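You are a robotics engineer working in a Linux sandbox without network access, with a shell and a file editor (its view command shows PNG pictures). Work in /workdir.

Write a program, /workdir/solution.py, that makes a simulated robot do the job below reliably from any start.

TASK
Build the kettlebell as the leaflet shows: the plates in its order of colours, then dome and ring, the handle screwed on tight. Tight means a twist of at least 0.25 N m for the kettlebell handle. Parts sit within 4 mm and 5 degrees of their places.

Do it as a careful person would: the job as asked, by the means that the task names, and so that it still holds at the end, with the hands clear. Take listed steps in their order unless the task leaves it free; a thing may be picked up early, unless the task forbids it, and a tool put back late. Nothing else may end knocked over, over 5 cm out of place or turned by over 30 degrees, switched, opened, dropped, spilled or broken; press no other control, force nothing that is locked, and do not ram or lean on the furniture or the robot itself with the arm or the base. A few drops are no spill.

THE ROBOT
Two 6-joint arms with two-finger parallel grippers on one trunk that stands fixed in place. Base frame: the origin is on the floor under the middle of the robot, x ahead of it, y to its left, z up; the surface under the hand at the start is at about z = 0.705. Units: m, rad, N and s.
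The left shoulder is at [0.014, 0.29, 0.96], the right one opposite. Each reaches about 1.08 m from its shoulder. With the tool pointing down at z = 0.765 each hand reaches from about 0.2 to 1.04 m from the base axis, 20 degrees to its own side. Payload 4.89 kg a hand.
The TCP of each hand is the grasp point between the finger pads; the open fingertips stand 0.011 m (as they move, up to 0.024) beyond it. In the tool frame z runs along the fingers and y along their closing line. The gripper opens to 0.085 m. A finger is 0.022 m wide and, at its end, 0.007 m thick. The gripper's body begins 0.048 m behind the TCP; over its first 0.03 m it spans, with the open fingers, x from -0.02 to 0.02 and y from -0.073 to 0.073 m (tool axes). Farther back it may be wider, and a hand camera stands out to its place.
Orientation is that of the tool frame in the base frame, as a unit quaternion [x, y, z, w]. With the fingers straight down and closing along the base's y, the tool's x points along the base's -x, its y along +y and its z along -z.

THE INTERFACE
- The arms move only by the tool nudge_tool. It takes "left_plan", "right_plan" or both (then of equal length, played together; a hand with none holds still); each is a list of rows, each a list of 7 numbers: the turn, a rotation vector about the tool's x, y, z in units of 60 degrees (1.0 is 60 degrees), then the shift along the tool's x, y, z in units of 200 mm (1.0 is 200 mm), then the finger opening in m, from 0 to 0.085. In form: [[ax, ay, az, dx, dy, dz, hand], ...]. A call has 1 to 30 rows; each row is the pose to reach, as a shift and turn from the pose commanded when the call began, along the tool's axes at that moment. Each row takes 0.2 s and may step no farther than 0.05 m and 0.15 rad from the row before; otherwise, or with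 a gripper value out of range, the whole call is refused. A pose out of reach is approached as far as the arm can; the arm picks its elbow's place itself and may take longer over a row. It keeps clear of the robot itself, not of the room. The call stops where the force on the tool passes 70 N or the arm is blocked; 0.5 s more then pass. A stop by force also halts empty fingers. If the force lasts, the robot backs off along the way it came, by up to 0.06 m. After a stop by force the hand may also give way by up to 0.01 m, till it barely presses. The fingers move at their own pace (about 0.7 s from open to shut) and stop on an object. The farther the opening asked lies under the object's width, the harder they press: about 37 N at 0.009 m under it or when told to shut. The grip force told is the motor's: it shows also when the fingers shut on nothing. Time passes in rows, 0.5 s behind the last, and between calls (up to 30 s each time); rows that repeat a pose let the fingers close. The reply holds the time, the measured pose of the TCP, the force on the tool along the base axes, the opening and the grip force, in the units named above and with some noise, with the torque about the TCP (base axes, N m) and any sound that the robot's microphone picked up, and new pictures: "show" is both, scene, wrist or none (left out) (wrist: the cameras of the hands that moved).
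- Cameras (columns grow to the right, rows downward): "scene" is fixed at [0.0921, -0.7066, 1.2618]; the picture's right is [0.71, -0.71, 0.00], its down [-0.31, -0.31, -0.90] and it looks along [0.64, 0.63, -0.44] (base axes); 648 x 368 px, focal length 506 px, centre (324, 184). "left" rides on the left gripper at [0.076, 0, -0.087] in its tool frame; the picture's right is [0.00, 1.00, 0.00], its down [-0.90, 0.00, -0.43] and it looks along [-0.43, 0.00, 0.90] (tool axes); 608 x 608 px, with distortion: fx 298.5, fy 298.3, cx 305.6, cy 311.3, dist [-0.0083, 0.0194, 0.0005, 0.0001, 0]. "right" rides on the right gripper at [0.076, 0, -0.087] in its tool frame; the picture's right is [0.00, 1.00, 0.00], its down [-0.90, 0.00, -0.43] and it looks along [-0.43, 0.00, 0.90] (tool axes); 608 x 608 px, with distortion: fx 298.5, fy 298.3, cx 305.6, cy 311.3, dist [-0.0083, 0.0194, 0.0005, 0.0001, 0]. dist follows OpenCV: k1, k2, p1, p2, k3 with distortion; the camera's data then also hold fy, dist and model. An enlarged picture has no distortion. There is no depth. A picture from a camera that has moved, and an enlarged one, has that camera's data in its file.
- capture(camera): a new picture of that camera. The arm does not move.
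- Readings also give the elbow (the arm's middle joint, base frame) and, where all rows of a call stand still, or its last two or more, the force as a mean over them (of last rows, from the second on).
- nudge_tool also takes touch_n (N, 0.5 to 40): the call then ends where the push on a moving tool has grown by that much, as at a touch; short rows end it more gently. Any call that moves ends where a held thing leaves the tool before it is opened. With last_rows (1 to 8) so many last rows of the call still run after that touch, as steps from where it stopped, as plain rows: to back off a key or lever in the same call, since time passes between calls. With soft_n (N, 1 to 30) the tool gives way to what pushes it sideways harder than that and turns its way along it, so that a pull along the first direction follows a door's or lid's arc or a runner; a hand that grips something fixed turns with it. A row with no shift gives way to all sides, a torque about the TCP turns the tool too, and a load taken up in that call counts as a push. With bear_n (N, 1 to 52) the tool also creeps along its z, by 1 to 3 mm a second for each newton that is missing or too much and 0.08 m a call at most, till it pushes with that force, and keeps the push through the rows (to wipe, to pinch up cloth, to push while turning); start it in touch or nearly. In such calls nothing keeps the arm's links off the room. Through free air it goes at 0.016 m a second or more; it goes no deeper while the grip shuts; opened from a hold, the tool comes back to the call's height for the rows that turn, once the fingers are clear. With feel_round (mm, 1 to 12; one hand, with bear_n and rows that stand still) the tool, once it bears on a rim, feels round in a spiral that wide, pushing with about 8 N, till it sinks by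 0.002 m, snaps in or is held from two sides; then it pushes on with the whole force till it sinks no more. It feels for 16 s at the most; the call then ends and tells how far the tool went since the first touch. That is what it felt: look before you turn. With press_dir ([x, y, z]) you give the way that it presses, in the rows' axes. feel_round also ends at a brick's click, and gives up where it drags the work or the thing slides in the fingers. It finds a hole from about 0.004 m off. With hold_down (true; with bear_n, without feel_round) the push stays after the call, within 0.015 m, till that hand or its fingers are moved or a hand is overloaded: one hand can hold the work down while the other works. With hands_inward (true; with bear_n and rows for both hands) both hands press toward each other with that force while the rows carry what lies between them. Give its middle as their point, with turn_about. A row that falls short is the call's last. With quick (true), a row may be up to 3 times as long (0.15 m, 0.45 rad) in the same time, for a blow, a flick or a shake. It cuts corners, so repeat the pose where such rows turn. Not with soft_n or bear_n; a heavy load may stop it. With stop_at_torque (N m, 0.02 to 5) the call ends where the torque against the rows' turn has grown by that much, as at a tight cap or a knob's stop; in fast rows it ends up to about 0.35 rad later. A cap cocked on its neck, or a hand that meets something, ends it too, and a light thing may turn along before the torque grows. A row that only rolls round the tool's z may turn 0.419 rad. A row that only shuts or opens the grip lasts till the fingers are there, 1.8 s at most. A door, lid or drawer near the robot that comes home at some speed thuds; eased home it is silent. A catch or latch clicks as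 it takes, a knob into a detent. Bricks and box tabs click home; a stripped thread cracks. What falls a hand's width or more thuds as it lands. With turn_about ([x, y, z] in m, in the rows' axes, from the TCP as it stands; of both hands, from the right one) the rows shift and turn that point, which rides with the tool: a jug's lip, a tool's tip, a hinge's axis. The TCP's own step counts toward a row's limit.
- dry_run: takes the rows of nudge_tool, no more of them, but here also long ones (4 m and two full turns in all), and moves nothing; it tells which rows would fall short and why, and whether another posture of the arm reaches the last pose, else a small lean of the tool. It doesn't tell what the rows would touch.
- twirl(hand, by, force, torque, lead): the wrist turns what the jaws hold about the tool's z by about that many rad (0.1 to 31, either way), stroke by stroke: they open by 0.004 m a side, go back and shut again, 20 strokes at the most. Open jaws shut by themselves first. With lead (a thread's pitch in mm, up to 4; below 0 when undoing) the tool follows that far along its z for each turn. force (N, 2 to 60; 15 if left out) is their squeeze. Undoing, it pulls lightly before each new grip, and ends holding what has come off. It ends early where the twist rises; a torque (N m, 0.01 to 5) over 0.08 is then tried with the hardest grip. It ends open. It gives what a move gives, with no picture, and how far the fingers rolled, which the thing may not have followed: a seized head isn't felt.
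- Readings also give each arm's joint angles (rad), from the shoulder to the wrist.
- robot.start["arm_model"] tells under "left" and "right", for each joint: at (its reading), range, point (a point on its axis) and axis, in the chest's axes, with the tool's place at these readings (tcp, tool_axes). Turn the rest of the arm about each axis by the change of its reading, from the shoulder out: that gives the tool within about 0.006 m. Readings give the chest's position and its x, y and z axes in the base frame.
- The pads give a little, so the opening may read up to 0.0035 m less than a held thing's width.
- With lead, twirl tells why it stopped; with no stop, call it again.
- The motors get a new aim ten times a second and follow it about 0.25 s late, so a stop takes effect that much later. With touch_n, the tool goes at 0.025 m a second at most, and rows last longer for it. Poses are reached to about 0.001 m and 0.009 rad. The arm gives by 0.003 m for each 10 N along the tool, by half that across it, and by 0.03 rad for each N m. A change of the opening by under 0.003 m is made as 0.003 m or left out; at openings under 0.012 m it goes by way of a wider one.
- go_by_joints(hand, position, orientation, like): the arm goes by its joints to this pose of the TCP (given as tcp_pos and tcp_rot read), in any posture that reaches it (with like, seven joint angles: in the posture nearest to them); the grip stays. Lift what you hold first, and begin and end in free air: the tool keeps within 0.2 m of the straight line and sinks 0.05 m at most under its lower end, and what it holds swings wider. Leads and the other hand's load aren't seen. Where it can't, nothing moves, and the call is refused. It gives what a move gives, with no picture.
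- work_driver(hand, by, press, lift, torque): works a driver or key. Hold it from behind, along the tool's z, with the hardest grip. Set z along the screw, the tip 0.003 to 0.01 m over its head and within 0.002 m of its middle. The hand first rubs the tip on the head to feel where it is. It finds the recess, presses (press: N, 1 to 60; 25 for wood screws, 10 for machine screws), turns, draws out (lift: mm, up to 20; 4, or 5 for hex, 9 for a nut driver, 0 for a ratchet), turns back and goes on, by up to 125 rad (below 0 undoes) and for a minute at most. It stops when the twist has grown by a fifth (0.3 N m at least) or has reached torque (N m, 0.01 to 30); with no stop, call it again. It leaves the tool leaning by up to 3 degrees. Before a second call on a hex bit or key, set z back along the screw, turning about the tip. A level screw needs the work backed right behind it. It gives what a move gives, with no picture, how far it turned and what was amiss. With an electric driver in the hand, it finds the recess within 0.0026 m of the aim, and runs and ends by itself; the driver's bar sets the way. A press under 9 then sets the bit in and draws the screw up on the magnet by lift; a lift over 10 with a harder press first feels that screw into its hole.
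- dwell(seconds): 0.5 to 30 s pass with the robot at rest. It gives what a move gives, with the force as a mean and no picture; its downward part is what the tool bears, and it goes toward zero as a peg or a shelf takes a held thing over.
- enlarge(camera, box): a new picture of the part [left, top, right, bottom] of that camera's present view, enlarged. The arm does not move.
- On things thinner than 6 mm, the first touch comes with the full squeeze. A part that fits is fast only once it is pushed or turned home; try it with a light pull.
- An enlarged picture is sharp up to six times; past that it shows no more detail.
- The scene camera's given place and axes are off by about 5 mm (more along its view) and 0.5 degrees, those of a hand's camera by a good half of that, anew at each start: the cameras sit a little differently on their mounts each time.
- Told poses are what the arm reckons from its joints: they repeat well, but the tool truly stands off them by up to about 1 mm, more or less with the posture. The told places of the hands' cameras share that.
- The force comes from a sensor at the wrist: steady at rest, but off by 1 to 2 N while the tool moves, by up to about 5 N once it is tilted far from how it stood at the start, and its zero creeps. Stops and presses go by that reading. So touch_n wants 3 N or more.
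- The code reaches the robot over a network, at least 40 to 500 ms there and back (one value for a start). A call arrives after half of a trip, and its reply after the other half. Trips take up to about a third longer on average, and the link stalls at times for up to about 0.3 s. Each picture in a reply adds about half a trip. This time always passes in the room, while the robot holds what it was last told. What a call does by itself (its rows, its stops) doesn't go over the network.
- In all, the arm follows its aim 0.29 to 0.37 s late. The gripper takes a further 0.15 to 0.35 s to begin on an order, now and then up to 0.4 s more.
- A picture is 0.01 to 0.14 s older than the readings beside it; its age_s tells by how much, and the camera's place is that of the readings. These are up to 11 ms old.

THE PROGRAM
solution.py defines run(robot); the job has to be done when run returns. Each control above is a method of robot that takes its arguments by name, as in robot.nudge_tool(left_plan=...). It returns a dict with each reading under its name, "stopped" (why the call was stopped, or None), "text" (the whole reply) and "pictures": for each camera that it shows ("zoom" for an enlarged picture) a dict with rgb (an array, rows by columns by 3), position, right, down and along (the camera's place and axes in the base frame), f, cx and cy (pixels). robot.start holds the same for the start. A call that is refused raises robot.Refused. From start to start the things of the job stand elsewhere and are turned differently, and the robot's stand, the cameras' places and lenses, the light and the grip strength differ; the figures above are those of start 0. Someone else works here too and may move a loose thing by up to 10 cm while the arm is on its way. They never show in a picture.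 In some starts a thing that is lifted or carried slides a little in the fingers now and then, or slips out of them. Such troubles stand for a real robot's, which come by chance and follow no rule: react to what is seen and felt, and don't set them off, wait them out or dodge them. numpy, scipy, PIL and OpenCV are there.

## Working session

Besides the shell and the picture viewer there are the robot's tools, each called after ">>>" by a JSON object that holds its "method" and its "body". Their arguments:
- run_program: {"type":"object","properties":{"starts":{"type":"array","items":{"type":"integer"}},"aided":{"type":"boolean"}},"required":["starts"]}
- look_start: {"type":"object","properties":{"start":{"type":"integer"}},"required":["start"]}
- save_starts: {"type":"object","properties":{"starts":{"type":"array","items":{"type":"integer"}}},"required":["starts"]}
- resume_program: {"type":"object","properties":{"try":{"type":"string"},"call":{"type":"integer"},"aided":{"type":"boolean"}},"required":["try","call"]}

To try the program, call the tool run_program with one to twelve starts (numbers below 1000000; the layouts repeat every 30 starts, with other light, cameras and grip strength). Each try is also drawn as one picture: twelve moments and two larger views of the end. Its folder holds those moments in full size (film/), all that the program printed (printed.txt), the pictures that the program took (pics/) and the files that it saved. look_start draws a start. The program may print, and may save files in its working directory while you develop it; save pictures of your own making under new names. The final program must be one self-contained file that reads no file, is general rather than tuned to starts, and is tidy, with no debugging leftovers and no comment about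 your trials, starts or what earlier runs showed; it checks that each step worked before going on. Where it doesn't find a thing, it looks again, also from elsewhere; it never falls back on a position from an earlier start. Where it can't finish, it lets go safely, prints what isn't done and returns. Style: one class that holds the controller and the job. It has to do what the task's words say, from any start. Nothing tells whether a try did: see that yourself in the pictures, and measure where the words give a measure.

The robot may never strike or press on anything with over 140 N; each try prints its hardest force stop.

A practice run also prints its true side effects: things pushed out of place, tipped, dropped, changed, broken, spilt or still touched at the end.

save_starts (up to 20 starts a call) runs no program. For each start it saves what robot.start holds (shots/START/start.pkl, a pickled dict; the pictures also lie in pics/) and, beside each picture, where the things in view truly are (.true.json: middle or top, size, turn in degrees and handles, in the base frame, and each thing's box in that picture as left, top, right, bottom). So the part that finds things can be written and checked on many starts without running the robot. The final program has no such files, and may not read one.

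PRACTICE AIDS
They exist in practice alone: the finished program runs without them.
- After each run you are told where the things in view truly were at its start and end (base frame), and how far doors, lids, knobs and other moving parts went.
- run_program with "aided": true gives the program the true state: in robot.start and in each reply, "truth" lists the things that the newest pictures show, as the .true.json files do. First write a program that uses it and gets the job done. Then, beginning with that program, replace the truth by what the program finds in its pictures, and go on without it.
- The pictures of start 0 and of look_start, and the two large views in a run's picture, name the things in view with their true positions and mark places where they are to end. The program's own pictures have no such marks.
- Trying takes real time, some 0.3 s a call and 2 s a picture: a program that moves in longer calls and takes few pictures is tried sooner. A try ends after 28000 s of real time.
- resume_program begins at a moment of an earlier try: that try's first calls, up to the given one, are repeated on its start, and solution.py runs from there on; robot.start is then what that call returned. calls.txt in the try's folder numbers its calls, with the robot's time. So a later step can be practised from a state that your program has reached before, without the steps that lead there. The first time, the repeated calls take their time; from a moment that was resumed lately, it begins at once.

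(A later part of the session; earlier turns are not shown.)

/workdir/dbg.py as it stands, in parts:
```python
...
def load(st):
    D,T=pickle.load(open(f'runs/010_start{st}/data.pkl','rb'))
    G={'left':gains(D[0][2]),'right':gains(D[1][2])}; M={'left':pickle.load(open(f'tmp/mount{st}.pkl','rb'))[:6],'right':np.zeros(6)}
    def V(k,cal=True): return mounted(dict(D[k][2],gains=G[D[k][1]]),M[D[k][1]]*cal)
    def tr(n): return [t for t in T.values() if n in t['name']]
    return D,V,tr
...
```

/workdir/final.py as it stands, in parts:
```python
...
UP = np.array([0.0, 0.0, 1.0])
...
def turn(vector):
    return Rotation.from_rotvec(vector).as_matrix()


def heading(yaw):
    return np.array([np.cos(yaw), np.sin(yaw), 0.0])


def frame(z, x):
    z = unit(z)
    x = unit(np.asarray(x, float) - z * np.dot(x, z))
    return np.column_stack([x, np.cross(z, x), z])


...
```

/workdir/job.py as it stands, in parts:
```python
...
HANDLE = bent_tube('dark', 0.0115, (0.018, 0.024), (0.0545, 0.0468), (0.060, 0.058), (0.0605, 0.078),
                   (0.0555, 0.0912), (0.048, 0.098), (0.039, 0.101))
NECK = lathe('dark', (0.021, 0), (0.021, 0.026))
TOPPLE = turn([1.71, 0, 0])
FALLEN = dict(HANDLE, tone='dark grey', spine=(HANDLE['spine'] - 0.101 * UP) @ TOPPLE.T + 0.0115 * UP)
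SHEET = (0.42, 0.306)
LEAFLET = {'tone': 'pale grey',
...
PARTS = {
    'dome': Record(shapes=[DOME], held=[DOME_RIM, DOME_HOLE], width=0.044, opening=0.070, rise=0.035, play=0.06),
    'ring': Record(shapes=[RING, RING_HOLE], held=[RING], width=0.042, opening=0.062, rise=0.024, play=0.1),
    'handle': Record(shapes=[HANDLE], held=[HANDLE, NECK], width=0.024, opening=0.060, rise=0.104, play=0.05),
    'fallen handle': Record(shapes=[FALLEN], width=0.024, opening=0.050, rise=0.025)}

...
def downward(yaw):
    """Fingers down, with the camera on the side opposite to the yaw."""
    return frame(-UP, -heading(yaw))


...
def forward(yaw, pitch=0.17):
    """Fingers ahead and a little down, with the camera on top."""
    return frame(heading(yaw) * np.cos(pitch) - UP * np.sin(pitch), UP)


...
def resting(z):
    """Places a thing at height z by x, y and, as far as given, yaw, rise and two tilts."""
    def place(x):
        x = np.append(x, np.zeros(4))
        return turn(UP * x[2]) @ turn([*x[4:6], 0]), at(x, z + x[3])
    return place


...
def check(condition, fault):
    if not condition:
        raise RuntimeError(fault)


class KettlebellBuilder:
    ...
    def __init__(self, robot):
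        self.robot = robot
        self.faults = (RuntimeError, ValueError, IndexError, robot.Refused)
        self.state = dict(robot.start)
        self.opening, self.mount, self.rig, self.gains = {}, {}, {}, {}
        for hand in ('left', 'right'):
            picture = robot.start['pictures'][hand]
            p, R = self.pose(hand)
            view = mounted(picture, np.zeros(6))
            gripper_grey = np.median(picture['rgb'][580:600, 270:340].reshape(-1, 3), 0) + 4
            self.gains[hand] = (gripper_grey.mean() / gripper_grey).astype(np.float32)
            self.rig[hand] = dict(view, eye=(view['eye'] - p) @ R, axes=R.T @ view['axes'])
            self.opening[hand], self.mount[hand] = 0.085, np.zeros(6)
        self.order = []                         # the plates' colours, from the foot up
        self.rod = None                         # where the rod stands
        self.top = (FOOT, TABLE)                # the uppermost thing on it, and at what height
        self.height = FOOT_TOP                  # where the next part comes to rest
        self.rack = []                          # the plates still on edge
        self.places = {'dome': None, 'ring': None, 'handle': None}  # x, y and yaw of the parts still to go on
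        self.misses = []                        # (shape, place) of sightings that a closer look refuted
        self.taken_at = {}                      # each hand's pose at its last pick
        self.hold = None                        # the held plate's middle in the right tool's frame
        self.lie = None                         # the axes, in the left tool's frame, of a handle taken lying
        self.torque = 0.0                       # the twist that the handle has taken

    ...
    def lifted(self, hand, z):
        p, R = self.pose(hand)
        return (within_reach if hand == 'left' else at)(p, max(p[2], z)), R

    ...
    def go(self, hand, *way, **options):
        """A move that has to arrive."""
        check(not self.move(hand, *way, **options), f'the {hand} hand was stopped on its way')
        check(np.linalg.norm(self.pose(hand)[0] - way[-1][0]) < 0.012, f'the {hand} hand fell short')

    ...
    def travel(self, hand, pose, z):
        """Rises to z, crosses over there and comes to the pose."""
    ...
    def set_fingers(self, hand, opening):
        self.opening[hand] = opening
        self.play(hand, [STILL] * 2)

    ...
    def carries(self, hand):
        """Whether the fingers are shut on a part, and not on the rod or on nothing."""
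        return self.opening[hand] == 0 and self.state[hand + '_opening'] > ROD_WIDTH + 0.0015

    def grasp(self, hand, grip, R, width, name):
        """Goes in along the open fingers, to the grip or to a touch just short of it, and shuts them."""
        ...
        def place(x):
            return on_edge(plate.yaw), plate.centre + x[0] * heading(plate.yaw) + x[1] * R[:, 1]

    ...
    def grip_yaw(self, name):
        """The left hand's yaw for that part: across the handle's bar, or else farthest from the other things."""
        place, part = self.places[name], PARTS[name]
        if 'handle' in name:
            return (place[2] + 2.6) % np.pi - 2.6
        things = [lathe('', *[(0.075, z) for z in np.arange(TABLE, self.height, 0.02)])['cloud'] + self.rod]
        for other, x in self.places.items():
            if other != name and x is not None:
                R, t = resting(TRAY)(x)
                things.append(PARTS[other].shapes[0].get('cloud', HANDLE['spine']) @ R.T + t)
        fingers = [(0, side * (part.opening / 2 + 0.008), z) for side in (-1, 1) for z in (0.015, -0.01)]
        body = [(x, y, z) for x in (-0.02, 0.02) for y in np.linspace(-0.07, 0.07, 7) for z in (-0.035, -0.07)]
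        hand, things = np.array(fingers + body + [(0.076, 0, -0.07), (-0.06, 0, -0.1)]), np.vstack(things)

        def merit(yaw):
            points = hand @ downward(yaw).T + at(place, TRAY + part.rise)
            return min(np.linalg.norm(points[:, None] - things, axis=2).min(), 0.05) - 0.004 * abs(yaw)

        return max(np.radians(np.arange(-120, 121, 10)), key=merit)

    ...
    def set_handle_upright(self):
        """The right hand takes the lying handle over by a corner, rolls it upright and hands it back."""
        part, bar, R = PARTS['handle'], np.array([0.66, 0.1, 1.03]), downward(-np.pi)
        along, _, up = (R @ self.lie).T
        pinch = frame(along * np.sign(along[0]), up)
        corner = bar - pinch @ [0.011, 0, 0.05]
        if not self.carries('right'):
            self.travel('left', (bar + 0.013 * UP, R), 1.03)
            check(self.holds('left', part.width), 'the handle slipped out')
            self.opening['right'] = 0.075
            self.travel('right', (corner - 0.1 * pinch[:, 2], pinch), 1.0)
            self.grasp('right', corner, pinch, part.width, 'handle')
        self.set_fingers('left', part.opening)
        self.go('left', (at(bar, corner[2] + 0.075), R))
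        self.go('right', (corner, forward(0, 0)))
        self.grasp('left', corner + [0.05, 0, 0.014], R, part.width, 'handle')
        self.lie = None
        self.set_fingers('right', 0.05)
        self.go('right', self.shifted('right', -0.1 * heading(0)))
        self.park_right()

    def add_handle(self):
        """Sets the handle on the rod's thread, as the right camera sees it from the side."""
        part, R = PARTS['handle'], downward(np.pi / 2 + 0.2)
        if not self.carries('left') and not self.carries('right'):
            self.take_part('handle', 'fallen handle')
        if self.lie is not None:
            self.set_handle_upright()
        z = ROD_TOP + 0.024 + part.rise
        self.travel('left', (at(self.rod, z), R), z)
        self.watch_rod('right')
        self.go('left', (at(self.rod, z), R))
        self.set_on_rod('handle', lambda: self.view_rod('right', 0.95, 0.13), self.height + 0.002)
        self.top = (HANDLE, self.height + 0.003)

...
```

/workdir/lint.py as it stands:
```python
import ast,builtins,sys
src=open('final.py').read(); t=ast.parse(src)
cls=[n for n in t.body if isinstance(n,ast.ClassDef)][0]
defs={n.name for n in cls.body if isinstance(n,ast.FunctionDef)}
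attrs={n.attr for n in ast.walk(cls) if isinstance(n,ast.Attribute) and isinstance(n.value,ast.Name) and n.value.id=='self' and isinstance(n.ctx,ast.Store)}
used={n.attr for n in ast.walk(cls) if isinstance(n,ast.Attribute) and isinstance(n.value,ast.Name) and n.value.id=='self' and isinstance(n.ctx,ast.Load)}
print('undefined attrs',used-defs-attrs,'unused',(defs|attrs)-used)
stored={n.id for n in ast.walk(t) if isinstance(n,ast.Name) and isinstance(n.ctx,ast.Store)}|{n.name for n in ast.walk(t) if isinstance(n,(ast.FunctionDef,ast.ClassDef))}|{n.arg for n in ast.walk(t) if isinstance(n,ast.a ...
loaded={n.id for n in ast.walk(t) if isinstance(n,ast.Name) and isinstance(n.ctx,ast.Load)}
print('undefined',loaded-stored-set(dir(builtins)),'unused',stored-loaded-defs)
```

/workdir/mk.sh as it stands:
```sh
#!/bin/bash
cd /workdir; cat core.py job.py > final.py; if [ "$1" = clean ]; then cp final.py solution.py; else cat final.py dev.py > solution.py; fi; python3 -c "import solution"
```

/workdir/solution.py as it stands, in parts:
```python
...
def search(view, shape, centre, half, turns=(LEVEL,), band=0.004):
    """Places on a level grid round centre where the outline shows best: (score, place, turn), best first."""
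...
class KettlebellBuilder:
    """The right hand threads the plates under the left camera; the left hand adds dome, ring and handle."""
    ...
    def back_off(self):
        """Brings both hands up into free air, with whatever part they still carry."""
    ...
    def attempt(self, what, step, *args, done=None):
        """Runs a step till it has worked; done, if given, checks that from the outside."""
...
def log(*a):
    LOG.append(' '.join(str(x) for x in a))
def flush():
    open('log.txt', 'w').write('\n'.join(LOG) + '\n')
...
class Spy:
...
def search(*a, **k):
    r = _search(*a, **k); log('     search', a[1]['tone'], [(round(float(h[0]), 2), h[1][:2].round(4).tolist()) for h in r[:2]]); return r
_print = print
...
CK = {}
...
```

```bash
cd /workdir && cat > exp_resume.py <<'E'

# ---- experiment: go on from the drop of an earlier try
def run(robot):
    import re, glob
    best = None
    for d in glob.glob('/workdir/runs/02[67]_start*'):
        L = open(d + '/log.txt').read(); n = int(re.search(r'DROPPED after call (\d+)', L).group(1))
        p = np.array(re.search(rf'\n#{n} .*? p \[(.*?)\]', L).group(1).split(), float)
        e = np.linalg.norm(p - robot.start['left_tcp_pos'])
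        if best is None or e < best[0]: best = e, d, n
    spy = Spy(robot); spy.n = best[2]
    spy.b = b = KettlebellBuilder.__new__(KettlebellBuilder)
    vars(b).update(pickle.loads(pickle.load(open(best[1] + '/data.pkl', 'rb'))[1][best[2]]))
    b.robot, b.state, b.lie, b.faults = spy, dict(robot.start), None, (RuntimeError, ValueError, IndexError, robot.Refused)
    log('==== DROPPED after call', spy.n, best)
    def build():
        b.back_off()
        b.attempt('setting on the handle', b.add_handle)
        b.attempt('screwing the handle tight', b.screw_handle, done=b.screwed_home)
    b.build = build
    try: b.run()
    except Exception:
        t = traceback.format_exc(); log(t); _print(t[-500:])
    finally:
        flush(); pickle.dump((spy.pics, CK), open('data.pkl', 'wb'))
E
./mk.sh && cat exp_resume.py >> solution.py && python3 -c "import solution"; sed -n '233,236p' runs/027_start5/calls.txt | cut -c1-150
```

```text
233 527.2 s nudge_tool
234 529.0 s nudge_tool
235 532.5 s nudge_tool
236 534.0 s nudge_tool
```

>>> {"method": "resume_program", "body": {"try": "027_start5", "call": 234, "aided": true}}

```text
start 5: the program ran to its end; ended at 533 s after 1 calls; force stops 0; side effects: none; picture: runs/028_start5/film.png
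truly, at the start (base frame, m): kettlebell foot middle [0.854, -0.032, 0.802], turned -70.0 degrees; weight plate middle [0.806, -0.207, 0.778], turned -86.0 degrees; weight plate middle [0.809, -0.246, 0.764], turned -86.0 degrees; weight plate middle [0.812, -0.285, 0.781], turned -86.0 degrees; weight plate middle [0.815, -0.324, 0.772], turned -86.0 degrees; weight plate middle [0.818, -0.363, 0.764], turned -86.0 degrees; weight plate middle [0.821, -0.402, 0.778], turned -86.0 degrees; weight plate middle [0.824, -0.441, 0.772], turned -86.0 degrees; kettlebell dome middle [0.804, 0.287, 0.724], turned -83.0 degrees; lock ring middle [0.791, 0.139, 0.715], turned -83.0 degrees; kettlebell handle middle [0.882, 0.18, 0.767], turned -83.0 degrees; plate tray middle [0.815, -0.324, 0.725], turned -86.0 degrees
truly, at the end (base frame, m): kettlebell foot middle [0.77, -0.008, 0.802], turned -70.0 degrees; weight plate middle [0.771, -0.008, 0.799], turned -82.0 degrees; weight plate middle [0.769, -0.007, 0.831], turned -82.0 degrees; weight plate middle [0.77, -0.007, 0.783], turned -93.0 degrees; weight plate middle [0.769, -0.008, 0.815], turned -81.0 degrees; weight plate middle [0.77, -0.007, 0.735], turned -82.0 degrees; weight plate middle [0.769, -0.008, 0.767], turned -83.0 degrees; weight plate middle [0.77, -0.008, 0.751], turned -82.0 degrees; kettlebell dome middle [0.771, -0.007, 0.854], turned 3.0 degrees; lock ring middle [0.77, -0.007, 0.875], turned -33.0 degrees; kettlebell handle middle [0.743, 0.355, 0.726], turned 17.0 degrees; handle tray middle [0.842, 0.213, 0.716], turned -85.0 degrees; plate tray middle [0.815, -0.324, 0.725], turned -86.0 degrees
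truly, parts that move: coffee mill drawer slides from 0 (shut) to 75 (open) mm: 0 at the start, 0 to 0 on the way, 0 at the end; coffee mill crank turns from 0 (shut) to 360 (open) degrees: 0 at the start, 0 to 0 on the way, 0 at the end
~~^^^^^^^
  File "solution.py", line 1098, in g
    CK[b.robot.n] = pickle.dumps({k: v for k, v in vars(b).items() if k not in ('robot', 'state', 'rig', 'faults')} | {'rig': {h: dict(v, rgb=np.zeros((608, 608, 0))) for h, v in b.rig.items()}})
                    ~~~~~~~~~~~~^^^^^^^^^^^^^^^^^^^^^^^^^^^^^^^^^^^^^^^^^^^^^^^^^^^^^^^^^^^^^^^^^^^^^^^^^^^^^^^^^^^^^^^^^^^^^^^^^^^^^^^^^^^^^^^^^^^^^^^^^^^^^^^^^^^^^^^^^^^^^^^^^^^^^^^^^^^^^^^^^^^
AttributeError: Can't get local object 'run.<locals>.build'
```

```bash
cd /workdir && python3 - <<'E'
s=open('exp_resume.py').read()
s=s.replace("def build():","def build(b):").replace("b.build = build","KettlebellBuilder.build = build")
open('exp_resume.py','w').write(s)
E
./mk.sh && cat exp_resume.py >> solution.py && python3 -c "import solution"
```

```text
(no output)
```

>>> {"method": "resume_program", "body": {"try": "027_start5", "call": 234, "aided": true}}

```text
start 5: the program ran to its end; ended at 944 s after 79 calls; force stops 0; side effects: kb handle on the floor; picture: runs/029_start5/film.png
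truly, at the start (base frame, m): kettlebell foot middle [0.854, -0.032, 0.802], turned -70.0 degrees; weight plate middle [0.806, -0.207, 0.778], turned -86.0 degrees; weight plate middle [0.809, -0.246, 0.764], turned -86.0 degrees; weight plate middle [0.812, -0.285, 0.781], turned -86.0 degrees; weight plate middle [0.815, -0.324, 0.772], turned -86.0 degrees; weight plate middle [0.818, -0.363, 0.764], turned -86.0 degrees; weight plate middle [0.821, -0.402, 0.778], turned -86.0 degrees; weight plate middle [0.824, -0.441, 0.772], turned -86.0 degrees; kettlebell dome middle [0.804, 0.287, 0.724], turned -83.0 degrees; lock ring middle [0.791, 0.139, 0.715], turned -83.0 degrees; kettlebell handle middle [0.882, 0.18, 0.767], turned -83.0 degrees; plate tray middle [0.815, -0.324, 0.725], turned -86.0 degrees
truly, at the end (base frame, m): kettlebell foot middle [0.77, -0.008, 0.802], turned -70.0 degrees; weight plate middle [0.771, -0.008, 0.799], turned -82.0 degrees; weight plate middle [0.769, -0.007, 0.831], turned -82.0 degrees; weight plate middle [0.77, -0.007, 0.783], turned -93.0 degrees; weight plate middle [0.769, -0.008, 0.815], turned -81.0 degrees; weight plate middle [0.77, -0.007, 0.735], turned -82.0 degrees; weight plate middle [0.769, -0.008, 0.767], turned -83.0 degrees; weight plate middle [0.77, -0.008, 0.751], turned -82.0 degrees; kettlebell dome middle [0.771, -0.007, 0.854], turned 3.0 degrees; lock ring middle [0.77, -0.007, 0.875], turned -33.0 degrees; plate tray middle [0.815, -0.324, 0.725], turned -86.0 degrees
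Trouble with setting on the handle: the fingers did not get the handle.
Trouble with setting on the handle: the fingers did not get the handle.
Trouble with setting on the handle: the fingers did not get the handle.
Trouble with setting on the handle: the right hand was stopped on its way.
Trouble with setting on the handle: the handle was not found.
Trouble with setting on the handle: the handle was not found.
Not done: setting on the handle and all the steps after it.
```

>>> {"method": "resume_program", "body": {"try": "027_start9", "call": 223, "aided": true}}

```text
start 9: the program ran to its end; ended at 1167 s after 136 calls; force stops 0; side effects: none; picture: runs/030_start9/film.png
truly, at the start (base frame, m): kettlebell foot middle [0.794, 0.017, 0.802], turned -97.0 degrees; weight plate middle [0.802, -0.158, 0.778], turned -90.0 degrees; weight plate middle [0.802, -0.197, 0.764], turned -90.0 degrees; weight plate middle [0.802, -0.236, 0.781], turned -90.0 degrees; weight plate middle [0.802, -0.275, 0.772], turned -90.0 degrees; weight plate middle [0.802, -0.314, 0.764], turned -90.0 degrees; weight plate middle [0.802, -0.353, 0.778], turned -90.0 degrees; weight plate middle [0.802, -0.392, 0.772], turned -90.0 degrees; kettlebell dome middle [0.8, 0.405, 0.724], turned -100.0 degrees; lock ring middle [0.746, 0.267, 0.715], turned -100.0 degrees; kettlebell handle middle [0.845, 0.28, 0.767], turned -100.0 degrees; plate tray middle [0.802, -0.275, 0.725], turned -90.0 degrees; handle tray middle [0.812, 0.326, 0.716], turned -100.0 degrees
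truly, at the end (base frame, m): kettlebell foot middle [0.794, 0.017, 0.802], turned -97.0 degrees; weight plate middle [0.795, 0.017, 0.799], turned -87.0 degrees; weight plate middle [0.793, 0.018, 0.831], turned -85.0 degrees; weight plate middle [0.794, 0.017, 0.783], turned -83.0 degrees; weight plate middle [0.793, 0.017, 0.815], turned -82.0 degrees; weight plate middle [0.794, 0.017, 0.735], turned -86.0 degrees; weight plate middle [0.794, 0.017, 0.767], turned -90.0 degrees; weight plate middle [0.794, 0.018, 0.751], turned -84.0 degrees; kettlebell dome middle [0.794, 0.017, 0.854], turned 10.0 degrees; lock ring middle [0.794, 0.018, 0.875], turned -30.0 degrees; kettlebell handle middle [0.646, 0.309, 0.725], turned -98.0 degrees; plate tray middle [0.802, -0.275, 0.725], turned -90.0 degrees
truly, parts that move: coffee mill drawer slides from 0 (shut) to 75 (open) mm: 0 at the start, 0 to 0 on the way, 0 at the end
Trouble with setting on the handle: the left hand was stopped on its way.
Trouble with setting on the handle: the left hand was stopped on its way.
Trouble with setting on the handle: the left hand was stopped on its way.
Trouble with setting on the handle: the left hand was stopped on its way.
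Trouble with setting on the handle: the left hand was stopped on its way.
Trouble with setting on the handle: the left hand was stopped on its way.
Not done: setting on the handle and all the steps after it.
```

>>> {"method": "resume_program", "body": {"try": "027_start10", "call": 225, "aided": true}}

```text
start 10: the program ran to its end; ended at 804 s after 97 calls; force stops 0; side effects: none; picture: runs/031_start10/film.png
truly, at the start (base frame, m): kettlebell foot middle [0.701, -0.098, 0.802], turned -109.0 degrees; weight plate middle [0.67, -0.259, 0.778], turned -86.0 degrees; weight plate middle [0.673, -0.297, 0.764], turned -86.0 degrees; weight plate middle [0.676, -0.336, 0.781], turned -86.0 degrees; weight plate middle [0.679, -0.375, 0.772], turned -86.0 degrees; weight plate middle [0.682, -0.414, 0.764], turned -86.0 degrees; weight plate middle [0.685, -0.453, 0.778], turned -86.0 degrees; weight plate middle [0.688, -0.492, 0.772], turned -86.0 degrees; kettlebell dome middle [0.705, 0.255, 0.724], turned -96.0 degrees; lock ring middle [0.659, 0.114, 0.715], turned -96.0 degrees; kettlebell handle middle [0.756, 0.133, 0.767], turned -96.0 degrees; handle tray middle [0.721, 0.177, 0.716], turned -96.0 degrees; plate tray middle [0.679, -0.375, 0.725], turned -86.0 degrees
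truly, at the end (base frame, m): kettlebell foot middle [0.7, -0.098, 0.802], turned -110.0 degrees; weight plate middle [0.701, -0.098, 0.799], turned -80.0 degrees; weight plate middle [0.7, -0.099, 0.831], turned -80.0 degrees; weight plate middle [0.701, -0.099, 0.783], turned -81.0 degrees; weight plate middle [0.701, -0.097, 0.751], turned -83.0 degrees; weight plate middle [0.7, -0.098, 0.735], turned -78.0 degrees; weight plate middle [0.699, -0.099, 0.767], turned -81.0 degrees; weight plate middle [0.699, -0.098, 0.815], turned -80.0 degrees; kettlebell dome middle [0.701, -0.098, 0.854], turned 13.0 degrees; lock ring middle [0.699, -0.097, 0.875], turned -27.0 degrees; kettlebell handle middle [0.7, -0.098, 0.94], turned 79.0 degrees; plate tray middle [0.679, -0.376, 0.725], turned -86.0 degrees
truly, parts that move: coffee mill drawer slides from 0 (shut) to 75 (open) mm: 0 at the start, 0 to 0 on the way, 0 at the end; coffee mill crank turns from 0 (shut) to 360 (open) degrees: 0 at the start, 0 to 0 on the way, 0 at the end
The kettlebell is built; its handle took a twist of 0.51 N m.
```

```bash
cd /workdir && f(){ grep -v "fit spot\|search\|fit locate\|survey\|view_rod\|top_seen\|tip_seen" runs/$1/log.txt | cut -c1-215; }; f 029_start5 | sed -n 5,46p; echo; f 030_start9 | sed -n 5,22p; f 030_start9 | grep -A3 "fit grip" | grep "fit grip\|set_fingers" | head -12;  f 030_start9 | grep "stopped in" | cut -c1-260
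```

```text
#249 [590] l travel<grip_part<take_part<add_handle p [0.7337 0.3962 0.9599] F [-0.3 -0.9 -0.9] M [ 0.1  -0.02 -0.02] op 0.0496 q6 0.133 
#250 [592] l grip_part<take_part<add_handle p [0.7342 0.3963 0.8801] F [-0.8 -1.1 -0.8] M [ 0.13 -0.1   0.  ] op 0.0496 q6 0.134 
#251 capture left grip_part<take_part<add_handle 
     fit grip_part dark grey [ 0.7331  0.3948 -2.8471 -0.006   0.0871  0.0378] q=0.75
#252 [599] l grasp<grip_part<take_part<add_handle p [0.7332 0.3952 0.7281] F [ 0.8 -1.  -0.2] M [0.12 0.14 0.  ] op 0.0496 q6 0.136 
#253 [601] l set_fingers<grasp<grip_part<take_part<add_handle p [0.7333 0.3944 0.7295] F [ 1.  -3.1  3.2] M [0.09 0.04 0.  ] op 0.0237 q6 0.133 
#254 [603] l take_part<add_handle p [0.7332 0.3949 0.7678] F [ 0.  -1.2 -5.8] M [ 0.22  0.03 -0.02] op 0.0237 q6 0.131 
#255 [605] l take_part<add_handle p [0.733  0.3942 0.9497] F [-0.1 -0.1 -6.2] M [ 0.14  0.04 -0.02] op 0.024 q6 0.133 
#256 [611] l travel<set_handle_upright<add_handle p [0.6617 0.1106 1.0424] F [ 0.2  0.2 -6.1] M [-0.23  0.03 -0.02] op 0.024 q6 -2.745 
#257 [613] l travel<set_handle_upright<add_handle p [0.6591 0.1002 1.0433] F [-0.4 -0.9 -6.3] M [-0.08 -0.02 -0.02] op 0.024 q6 -2.848 
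#258 [618] r travel<set_handle_upright<add_handle p [0.5125 0.1104 1.0396] F [-2.8  0.9  2. ] M [ 0.14  0.14 -0.11] op 0.0755 q6 1.857 
#259 [623] r grasp<set_handle_upright<add_handle p [0.6096 0.1102 1.0338] F [-4.2 -1.1 -0.5] M [-0.02  0.25 -0.09] op 0.0765 q6 1.84 
#260 [625] r set_fingers<grasp<set_handle_upright<add_handle p [0.6096 0.1088 1.0369] F [-6.3 -4.5  6.1] M [-0.18 -0.04 -0.16] op 0.0291 q6 1.817 
#261 [626] r grasp<set_handle_upright<add_handle p [0.6096 0.1088 1.0369] F [-6.3 -4.6  6.2] M [-0.13  0.02 -0.13] op 0.0291 q6 1.817 
#262 [629] r set_fingers<grasp<set_handle_upright<add_handle p [0.6093 0.1081 1.0385] F [-2.4  1.1  2.1] M [ 0.13  0.17 -0.16] op 0.0416 q6 1.806 
  !! Trouble with setting on the handle: the fingers did not get the handle.
==== add_handle() after call 262; rod [ 0.771  -0.0082  0.    ] mounts [ 2.  -0.2 -3.2 -2.   4.1 -0. ] [-0.3 -0.4  1.   3.3  0.6  1.1]
#263 [631] l travel<set_handle_upright<add_handle p [0.6603 0.0993 1.0428] F [-0.2 -0.8 -5. ] M [-0.09 -0.03 -0.02] op 0.024 q6 -2.843 
#264 [633] r travel<set_handle_upright<add_handle p [0.5111 0.1131 1.0355] F [-1.9  1.   2.2] M [ 0.12  0.19 -0.15] op 0.0755 q6 1.888 
#265 [638] r grasp<set_handle_upright<add_handle p [0.6097 0.1111 1.0343] F [-2.7  0.9  2.5] M [ 0.11  0.24 -0.11] op 0.0755 q6 1.843 
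#266 [640] r set_fingers<grasp<set_handle_upright<add_handle p [0.6096 0.11   1.0356] F [-3.8 -2.3  5.6] M [-0.13  0.14 -0.16] op 0.0291 q6 1.831 
#267 [642] r grasp<set_handle_upright<add_handle p [0.6096 0.11   1.0356] F [-3.8 -2.1  5.6] M [-0.14  0.14 -0.22] op 0.0291 q6 1.831 
#268 [644] r set_fingers<grasp<set_handle_upright<add_handle p [0.6095 0.1097 1.0358] F [-2.8  0.4  2.4] M [ 0.14  0.3  -0.1 ] op 0.0416 q6 1.824 
  !! Trouble with setting on the handle: the fingers did not get the handle.
==== add_handle() after call 268; rod [ 0.771  -0.0082  0.    ] mounts [ 2.  -0.2 -3.2 -2.   4.1 -0. ] [-0.3 -0.4  1.   3.3  0.6  1.1]
#269 [645] l travel<set_handle_upright<add_handle p [0.6598 0.1    1.0433] F [-0.5  0.  -5.9] M [-0.18 -0.1  -0.01] op 0.024 q6 -2.854 
#270 [648] r travel<set_handle_upright<add_handle p [0.5107 0.1107 1.0375] F [-1.8  1.3  1.8] M [ 0.14  0.12 -0.19] op 0.0755 q6 1.862 
#271 [653] r grasp<set_handle_upright<add_handle p [0.6096 0.1108 1.034 ] F [-3.   1.   2.1] M [ 0.12  0.18 -0.14] op 0.0755 q6 1.848 
#272 [655] r set_fingers<grasp<set_handle_upright<add_handle p [0.6101 0.1099 1.035 ] F [-3.1 -1.8  3.9] M [-0.12  0.06 -0.16] op 0.0307 q6 1.84 
#273 [656] r grasp<set_handle_upright<add_handle p [0.6101 0.1099 1.035 ] F [-3.2 -1.6  4.1] M [-0.1   0.07 -0.17] op 0.0307 q6 1.84 
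#274 [658] r set_fingers<grasp<set_handle_upright<add_handle p [0.61   0.1107 1.0339] F [-2.7  0.8  1.6] M [ 0.12  0.13 -0.13] op 0.0424 q6 1.845 
  !! Trouble with setting on the handle: the fingers did not get the handle.
==== add_handle() after call 274; rod [ 0.771  -0.0082  0.    ] mounts [ 2.  -0.2 -3.2 -2.   4.1 -0. ] [-0.3 -0.4  1.   3.3  0.6  1.1]
#275 [660] l travel<set_handle_upright<add_handle p [0.6601 0.1002 1.0429] F [ 0.4 -0.6 -6.1] M [-0.04  0.01 -0.03] op 0.024 q6 -2.854 
#276 [662] r travel<set_handle_upright<add_handle p [0.5422 0.1103 1.0369] F [-2.4  1.   1.6] M [ 0.11  0.12 -0.15] op 0.0755 q6 1.852 >> heard: thud | stopped in row 4 (left hand): the held thing left the tool; the
  !! Trouble with setting on the handle: the right hand was stopped on its way.
#277 [663] l set_fingers<back_off p [0.66   0.1001 1.0432] F [ 0.3 -0.5 -1.2] M [0.04 0.04 0.  ] op 0.0248 q6 -2.848 
==== add_handle() after call 277; rod [ 0.771  -0.0082  0.    ] mounts [ 2.  -0.2 -3.2 -2.   4.1 -0. ] [-0.3 -0.4  1.   3.3  0.6  1.1]
#278 [668] r travel<park_right<take_part<add_handle p [ 0.5001 -0.3003  1.0003] F [-2.5  1.4  1.8] M [ 0.09  0.09 -0.22] op 0.0755 q6 -0.016 
  !! Trouble with setting on the handle: the handle was not found.
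==== add_handle() after call 294; rod [ 0.771  -0.0082  0.    ] mounts [ 2.  -0.2 -3.2 -2.   4.1 -0. ] [-0.3 -0.4  1.   3.3  0.6  1.1]
#295 [808] r travel<park_right<take_part<add_handle p [ 0.5003 -0.2999  1.0002] F [-2.5  0.8  1.9] M [ 0.1   0.1  -0.09] op 0.0755 q6 -0.01 

#238 [554] l travel<grip_part<take_part<add_handle p [0.6292 0.3287 0.9596] F [ 0.4 -0.7 -0.2] M [ 0.1   0.06 -0.04] op 0.0499 q6 -1.848 
#239 [555] l grip_part<take_part<add_handle p [0.6303 0.3293 0.8795] F [ 0.1 -0.5 -0.5] M [0.09 0.   0.  ] op 0.0499 q6 -1.847 
#240 capture left grip_part<take_part<add_handle 
     fit grip_part dark grey [ 0.6336  0.3299 -1.7323 -0.0006  0.0022  0.0249] q=0.71
#241 [562] l grasp<grip_part<take_part<add_handle p [0.6332 0.3298 0.7339] F [ 0.5 -0.2  0. ] M [0.06 0.07 0.  ] op 0.0499 q6 -1.812 
#242 [564] l set_fingers<grasp<grip_part<take_part<add_handle p [0.6336 0.3298 0.7342] F [ 2.2 -0.9  0. ] M [ 0.05 -0.09 -0.02] op 0.0239 q6 -1.81 
#243 [566] l take_part<add_handle p [0.633  0.33   0.7723] F [ 1.  -0.5 -5.1] M [ 0.09  0.21 -0.04] op 0.0239 q6 -1.808 
#244 [567] l take_part<add_handle p [0.6324 0.33   0.884 ] F [ 0.1 -0.2 -0.3] M [ 0.05  0.05 -0.02] op 0.0 q6 -1.81 >> stopped in row 4 (left hand): the held thing left the tool; the commanded pose is now the measur
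  !! Trouble with setting on the handle: the left hand was stopped on its way.
#245 [568] l set_fingers<back_off p [0.6323 0.33   0.8836] F [ 0.8 -0.1 -0.9] M [ 0.02  0.1  -0.03] op 0.0247 q6 -1.81 
#246 [571] l back_off p [0.6322 0.3301 1.0302] F [ 0.4 -0.2 -0.3] M [ 0.03  0.05 -0.04] op 0.0247 q6 -1.81 
==== add_handle() after call 246; rod [0.7928 0.0148 0.    ] mounts [-2.7 -1.2 -1.  -3.2 -2.3 -2.9] [ 1.2 -0.8 -0.3  1.6  1.1  0.3]
#247 [573] r travel<park_right<take_part<add_handle p [ 0.5001 -0.3     0.9998] F [-0.1  1.  -2.9] M [ 0.01 -0.34 -0.2 ] op 0.0237 q6 -0.01 
#260 [674] l travel<grip_part<take_part<add_handle p [0.6222 0.3251 0.9588] F [ 0.6 -0.6 -0.3] M [ 0.1   0.07 -0.02] op 0.0499 q6 -1.876 
#261 [675] l grip_part<take_part<add_handle p [0.622  0.3259 0.8798] F [ 0.4 -0.3  0.7] M [0.05 0.04 0.  ] op 0.0499 q6 -1.876 
#262 capture left grip_part<take_part<add_handle 
     fit grip_part dark grey [ 0.6264  0.3264 -1.7747 -0.0001 -0.0035  0.0299] q=0.71
#263 [682] l grasp<grip_part<take_part<add_handle p [0.6266 0.3268 0.7341] F [ 0.  -0.3  0.2] M [ 0.05 -0.01  0.  ] op 0.0499 q6 -1.84 
     fit grip_part dark grey [ 0.6336  0.3299 -1.7323 -0.0006  0.0022  0.0249] q=0.71
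#242 [564] l set_fingers<grasp<grip_part<take_part<add_handle p [0.6336 0.3298 0.7342] F [ 2.2 -0.9  0. ] M [ 0.05 -0.09 -0.02] op 0.0239 q6 -1.81 
     fit grip_part dark grey [ 0.6264  0.3264 -1.7747 -0.0001 -0.0035  0.0299] q=0.71
#264 [684] l set_fingers<grasp<grip_part<take_part<add_handle p [0.6268 0.3266 0.7341] F [ 0.8 -0.3  0.9] M [-0.14  0.1  -0.08] op 0.0239 q6 -1.841 
     fit grip_part dark grey [ 0.6232  0.327  -1.8035 -0.0001 -0.0083  0.0326] q=0.69
#287 [804] l set_fingers<grasp<grip_part<take_part<add_handle p [0.6234 0.3272 0.7343] F [-0.3 -1.   0.6] M [ 0.22 -0.06 -0.08] op 0.0239 q6 -1.874 
     fit grip_part dark grey [ 0.6197  0.3376 -1.7005 -0.001  -0.0044  0.0118] q=0.73
#309 [926] l set_fingers<grasp<grip_part<take_part<add_handle p [0.62   0.3379 0.7333] F [ 1.6 -0.2  1. ] M [ 0.16  0.08 -0.08] op 0.0239 q6 -1.798 
     fit grip_part dark grey [ 0.617   0.3349 -1.7435 -0.0006  0.0088  0.0237] q=0.70
#331 [1044] l set_fingers<grasp<grip_part<take_part<add_handle p [0.6171 0.334  0.7338] F [ 0.9 -0.2  1.2] M [ 0.01  0.05 -0.03] op 0.0239 q6 -1.827 
     fit grip_part dark grey [ 0.6102  0.3243 -1.6203 -0.0002 -0.029  -0.0103] q=0.67
#353 [1154] l set_fingers<grasp<grip_part<take_part<add_handle p [0.6101 0.3242 0.7338] F [ 2.1 -0.3  0.6] M [-0.03 -0.06 -0.01] op 0.0239 q6 -1.693 
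#244 [567] l take_part<add_handle p [0.6324 0.33   0.884 ] F [ 0.1 -0.2 -0.3] M [ 0.05  0.05 -0.02] op 0.0 q6 -1.81 >> stopped in row 4 (left hand): the held thing left the tool; the commanded pose is now the measur
#266 [687] l take_part<add_handle p [0.6262 0.3267 0.8774] F [ 0.2 -0.5  0. ] M [ 0.07  0.04 -0.04] op 0.0 q6 -1.84 >> stopped in row 4 (left hand): the held thing left the tool; the commanded pose is now the measur
#289 [807] l take_part<add_handle p [0.6222 0.3267 0.889 ] F [ 0.3 -0.1  0.3] M [ 0.02  0.05 -0.03] op 0.0 q6 -1.873 >> stopped in row 4 (left hand): the held thing left the tool; the commanded pose is now the measu
#311 [928] l take_part<add_handle p [0.6196 0.3377 0.8831] F [ 0.4 -0.9  0.2] M [ 0.15  0.06 -0.02] op 0.0 q6 -1.798 >> stopped in row 4 (left hand): the held thing left the tool; the commanded pose is now the measu
#333 [1046] l take_part<add_handle p [0.6168 0.3344 0.8871] F [ 0.3 -0.2  1. ] M [ 0.04  0.05 -0.02] op 0.0 q6 -1.829 >> stopped in row 4 (left hand): the held thing left the tool; the commanded pose is now the meas
#355 [1157] l take_part<add_handle p [0.6098 0.3245 0.897 ] F [-0.2  0.  -0.3] M [ 0.02 -0.05 -0.02] op 0.0 q6 -1.693 >> stopped in row 4 (left hand): the held thing left the tool; the commanded pose is now the meas
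```

View /workdir/runs/029_start5/film.png

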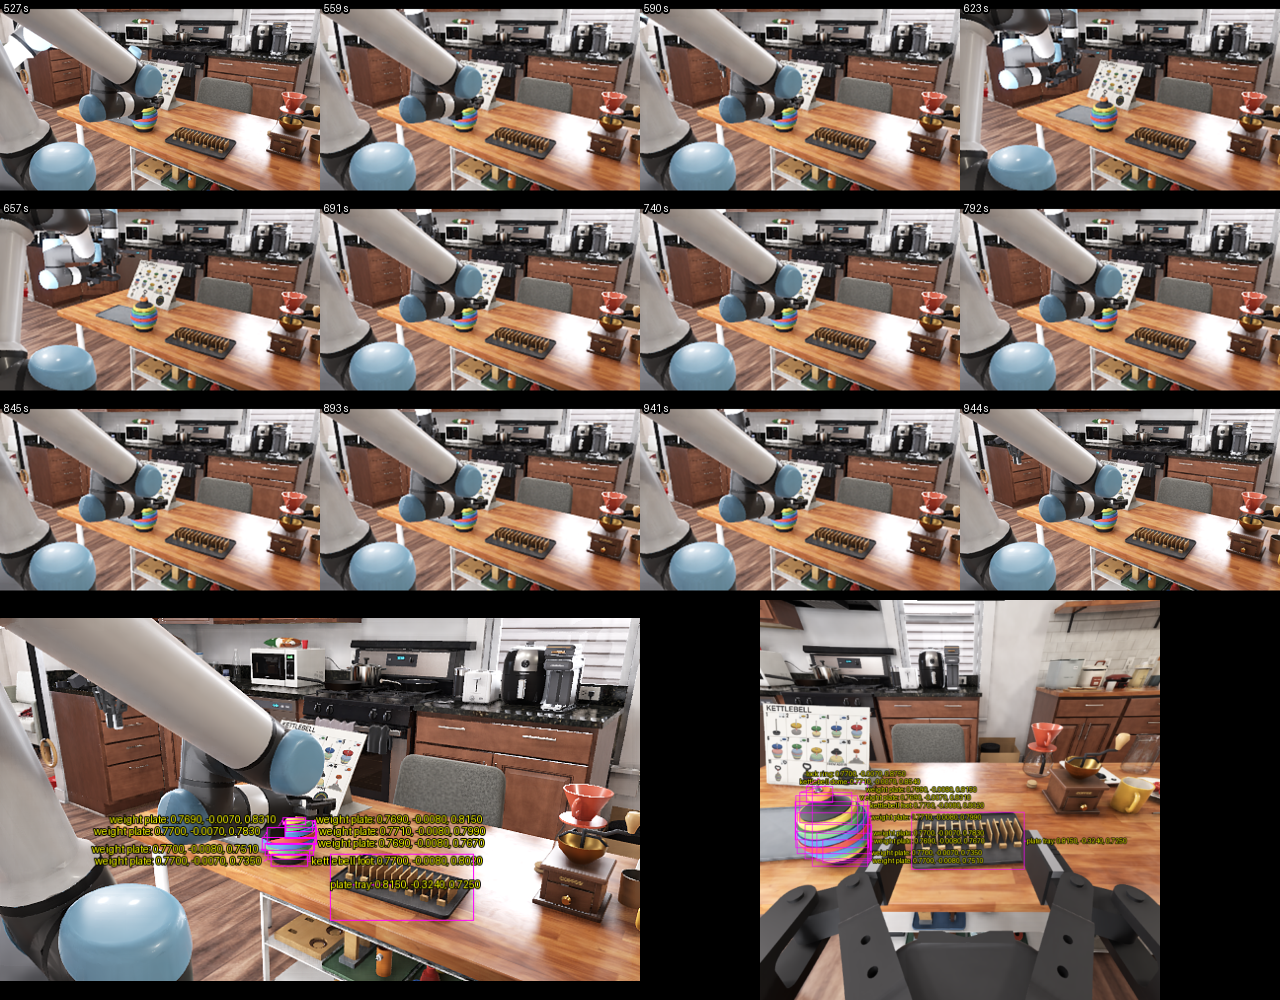

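```bash
cd /workdir && cp job.py job_v6.py && python3 - <<'E'
def rep(a,b,n=1):
    global s
    assert s.count(a)==n,(s.count(a),a)
    s=s.replace(a,b)
s=open('job.py').read()
rep("""TOPPLE = turn([1.71, 0, 0])
FALLEN = dict(HANDLE, tone='dark grey', spine=(HANDLE['spine'] - 0.101 * UP) @ TOPPLE.T + 0.0115 * UP)
""","""FALLEN = dict(HANDLE, tone='dark grey', spine=(HANDLE['spine'] - 0.0165 * UP) @ turn([1.71, 0, 0]).T + 0.023 * UP)
""")
rep("Record(shapes=[FALLEN], width=0.024, opening=0.050, rise=0.025)","Record(shapes=[FALLEN], width=0.033, opening=0.056, rise=0.032)")
rep("""        self.lie = None                         # the axes, in the left tool's frame, of a handle taken lying
""","""        self.loop_side = 0                      # which way along the left tool's y a handle taken lying sticks out
""")
rep("""        if 'handle' in name:
            R = turn(UP * (found[2] - place[2])) @ R
        axes, grip = resting(z + part.rise)(found)
        self.lie = R.T @ axes @ TOPPLE if name == 'fallen handle' else None
        self.grasp('left', grip, R, part.width, name)
""","""        axes, under = resting(z)(found)
        if 'handle' in name:
            R = axes @ turn(-UP * place[2]) @ R
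        self.loop_side = np.sign(-axes[:, 1] @ R[:, 1]) if name == 'fallen handle' else 0
        self.grasp('left', under + part.rise * axes[:, 2], R, part.width, name)
""")
a=s.index("        part, bar, R = PARTS['handle']"); e=s.index("        self.set_fingers('right', 0.05)")
s=s[:a]+"""        width, neck, R = PARTS['handle'].width, np.array([0.66, 0.1, 1.04]), downward(-np.pi)
        pinch = frame(heading(0), self.loop_side * R[:, 1])
        corner = neck + pinch @ [0.0735, 0, -0.05] - 0.014 * UP
        if not self.carries('right'):
            self.travel('left', (neck, R), 1.03)
            check(self.carries('left'), 'the handle slipped out')
            self.opening['right'] = 0.07
            self.travel('right', (corner - 0.1 * heading(0), pinch), 1.0)
            self.grasp('right', corner, pinch, width, 'handle')
        self.set_fingers('left', 0.06)
        self.go('left', self.lifted('left', 1.1))
        self.go('right', (corner, forward(0, 0)))
        self.grasp('left', corner + [0.05, 0, 0.012], R, width, 'handle')
        self.loop_side = 0
"""+s[e:]
rep("if self.lie is not None:","if self.loop_side:")
rep("""        \"\"\"The right hand takes the lying handle over by a corner, rolls it upright and hands it back.\"\"\"
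""","""        \"\"\"The right hand takes the handle, held lying by its neck, at a corner, rolls it upright and hands it back.\"\"\"
""")
open('job.py','w').write(s)
E
sed -i 's/b.lie, b.faults = spy, dict(robot.start), None,/b.loop_side, b.faults = spy, dict(robot.start), 0,/' exp_resume.py
./mk.sh && python3 lint.py && awk 'length>120' final.py; cat exp_resume.py >> solution.py; grep -n -A26 "def set_handle_upright" job.py
```

```text
undefined attrs set() unused {'__init__', 'run'}
undefined set() unused {'_'}
663:    def set_handle_upright(self):
664-        """The right hand takes the handle, held lying by its neck, at a corner, rolls it upright and hands it back."""
665-        width, neck, R = PARTS['handle'].width, np.array([0.66, 0.1, 1.04]), downward(-np.pi)
666-        pinch = frame(heading(0), self.loop_side * R[:, 1])
667-        corner = neck + pinch @ [0.0735, 0, -0.05] - 0.014 * UP
668-        if not self.carries('right'):
669-            self.travel('left', (neck, R), 1.03)
670-            check(self.carries('left'), 'the handle slipped out')
671-            self.opening['right'] = 0.07
672-            self.travel('right', (corner - 0.1 * heading(0), pinch), 1.0)
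673-            self.grasp('right', corner, pinch, width, 'handle')
674-        self.set_fingers('left', 0.06)
675-        self.go('left', self.lifted('left', 1.1))
676-        self.go('right', (corner, forward(0, 0)))
677-        self.grasp('left', corner + [0.05, 0, 0.012], R, width, 'handle')
678-        self.loop_side = 0
679-        self.set_fingers('right', 0.05)
680-        self.go('right', self.shifted('right', -0.1 * heading(0)))
681-        self.park_right()
682-
683-    def add_handle(self):
684-        """Sets the handle on the rod's thread, as the right camera sees it from the side."""
685-        part, R = PARTS['handle'], downward(np.pi / 2 + 0.2)
686-        if not self.carries('left') and not self.carries('right'):
687-            self.take_part('handle', 'fallen handle')
688-        if self.loop_side:
689-            self.set_handle_upright()
```

```bash
cd /workdir && ls && wc -l core.py job.py solution.py && cat mk.sh && cat exp_resume.py
```

```text
base.py
core.py
core_v2.py
core_v3.py
dbg.py
dev.py
e1.py
e2.py
exp_drop.py
exp_fall.py
exp_resume.py
expo.py
expo2.py
final.py
job.py
job_v1.py
job_v2.py
job_v3.py
job_v4.py
job_v5.py
job_v6.py
lint.py
mk.sh
montage.py
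pics
pics.py
rack.py
reg.py
runs
shots
show.py
slips.py
solution.py
start0
t1.py
t10.py
t11.py
t12.py
t13.py
t14.py
t15.py
t16.py
t17.py
t18.py
t19.py
t2.py
t20.py
t3.py
t4.py
t5.py
t6.py
t6b.py
t7.py
t8.py
t9.py
tmp
vis.py
   221 core.py
   818 job.py
  1132 solution.py
  2171 total
#!/bin/bash
cd /workdir; cat core.py job.py > final.py; if [ "$1" = clean ]; then cp final.py solution.py; else cat final.py dev.py > solution.py; fi; python3 -c "import solution"

# ---- experiment: go on from the drop of an earlier try
def run(robot):
    import re, glob
    best = None
    for d in glob.glob('/workdir/runs/02[67]_start*'):
        L = open(d + '/log.txt').read(); n = int(re.search(r'DROPPED after call (\d+)', L).group(1))
        p = np.array(re.search(rf'\n#{n} .*? p \[(.*?)\]', L).group(1).split(), float)
        e = np.linalg.norm(p - robot.start['left_tcp_pos'])
        if best is None or e < best[0]: best = e, d, n
    spy = Spy(robot); spy.n = best[2]
    spy.b = b = KettlebellBuilder.__new__(KettlebellBuilder)
    vars(b).update(pickle.loads(pickle.load(open(best[1] + '/data.pkl', 'rb'))[1][best[2]]))
    b.robot, b.state, b.loop_side, b.faults = spy, dict(robot.start), 0, (RuntimeError, ValueError, IndexError, robot.Refused)
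    log('==== DROPPED after call', spy.n, best)
    def build(b):
        b.back_off()
        b.attempt('setting on the handle', b.add_handle)
        b.attempt('screwing the handle tight', b.screw_handle, done=b.screwed_home)
    KettlebellBuilder.build = build
    try: b.run()
    except Exception:
        t = traceback.format_exc(); log(t); _print(t[-500:])
    finally:
        flush(); pickle.dump((spy.pics, CK), open('data.pkl', 'wb'))
```

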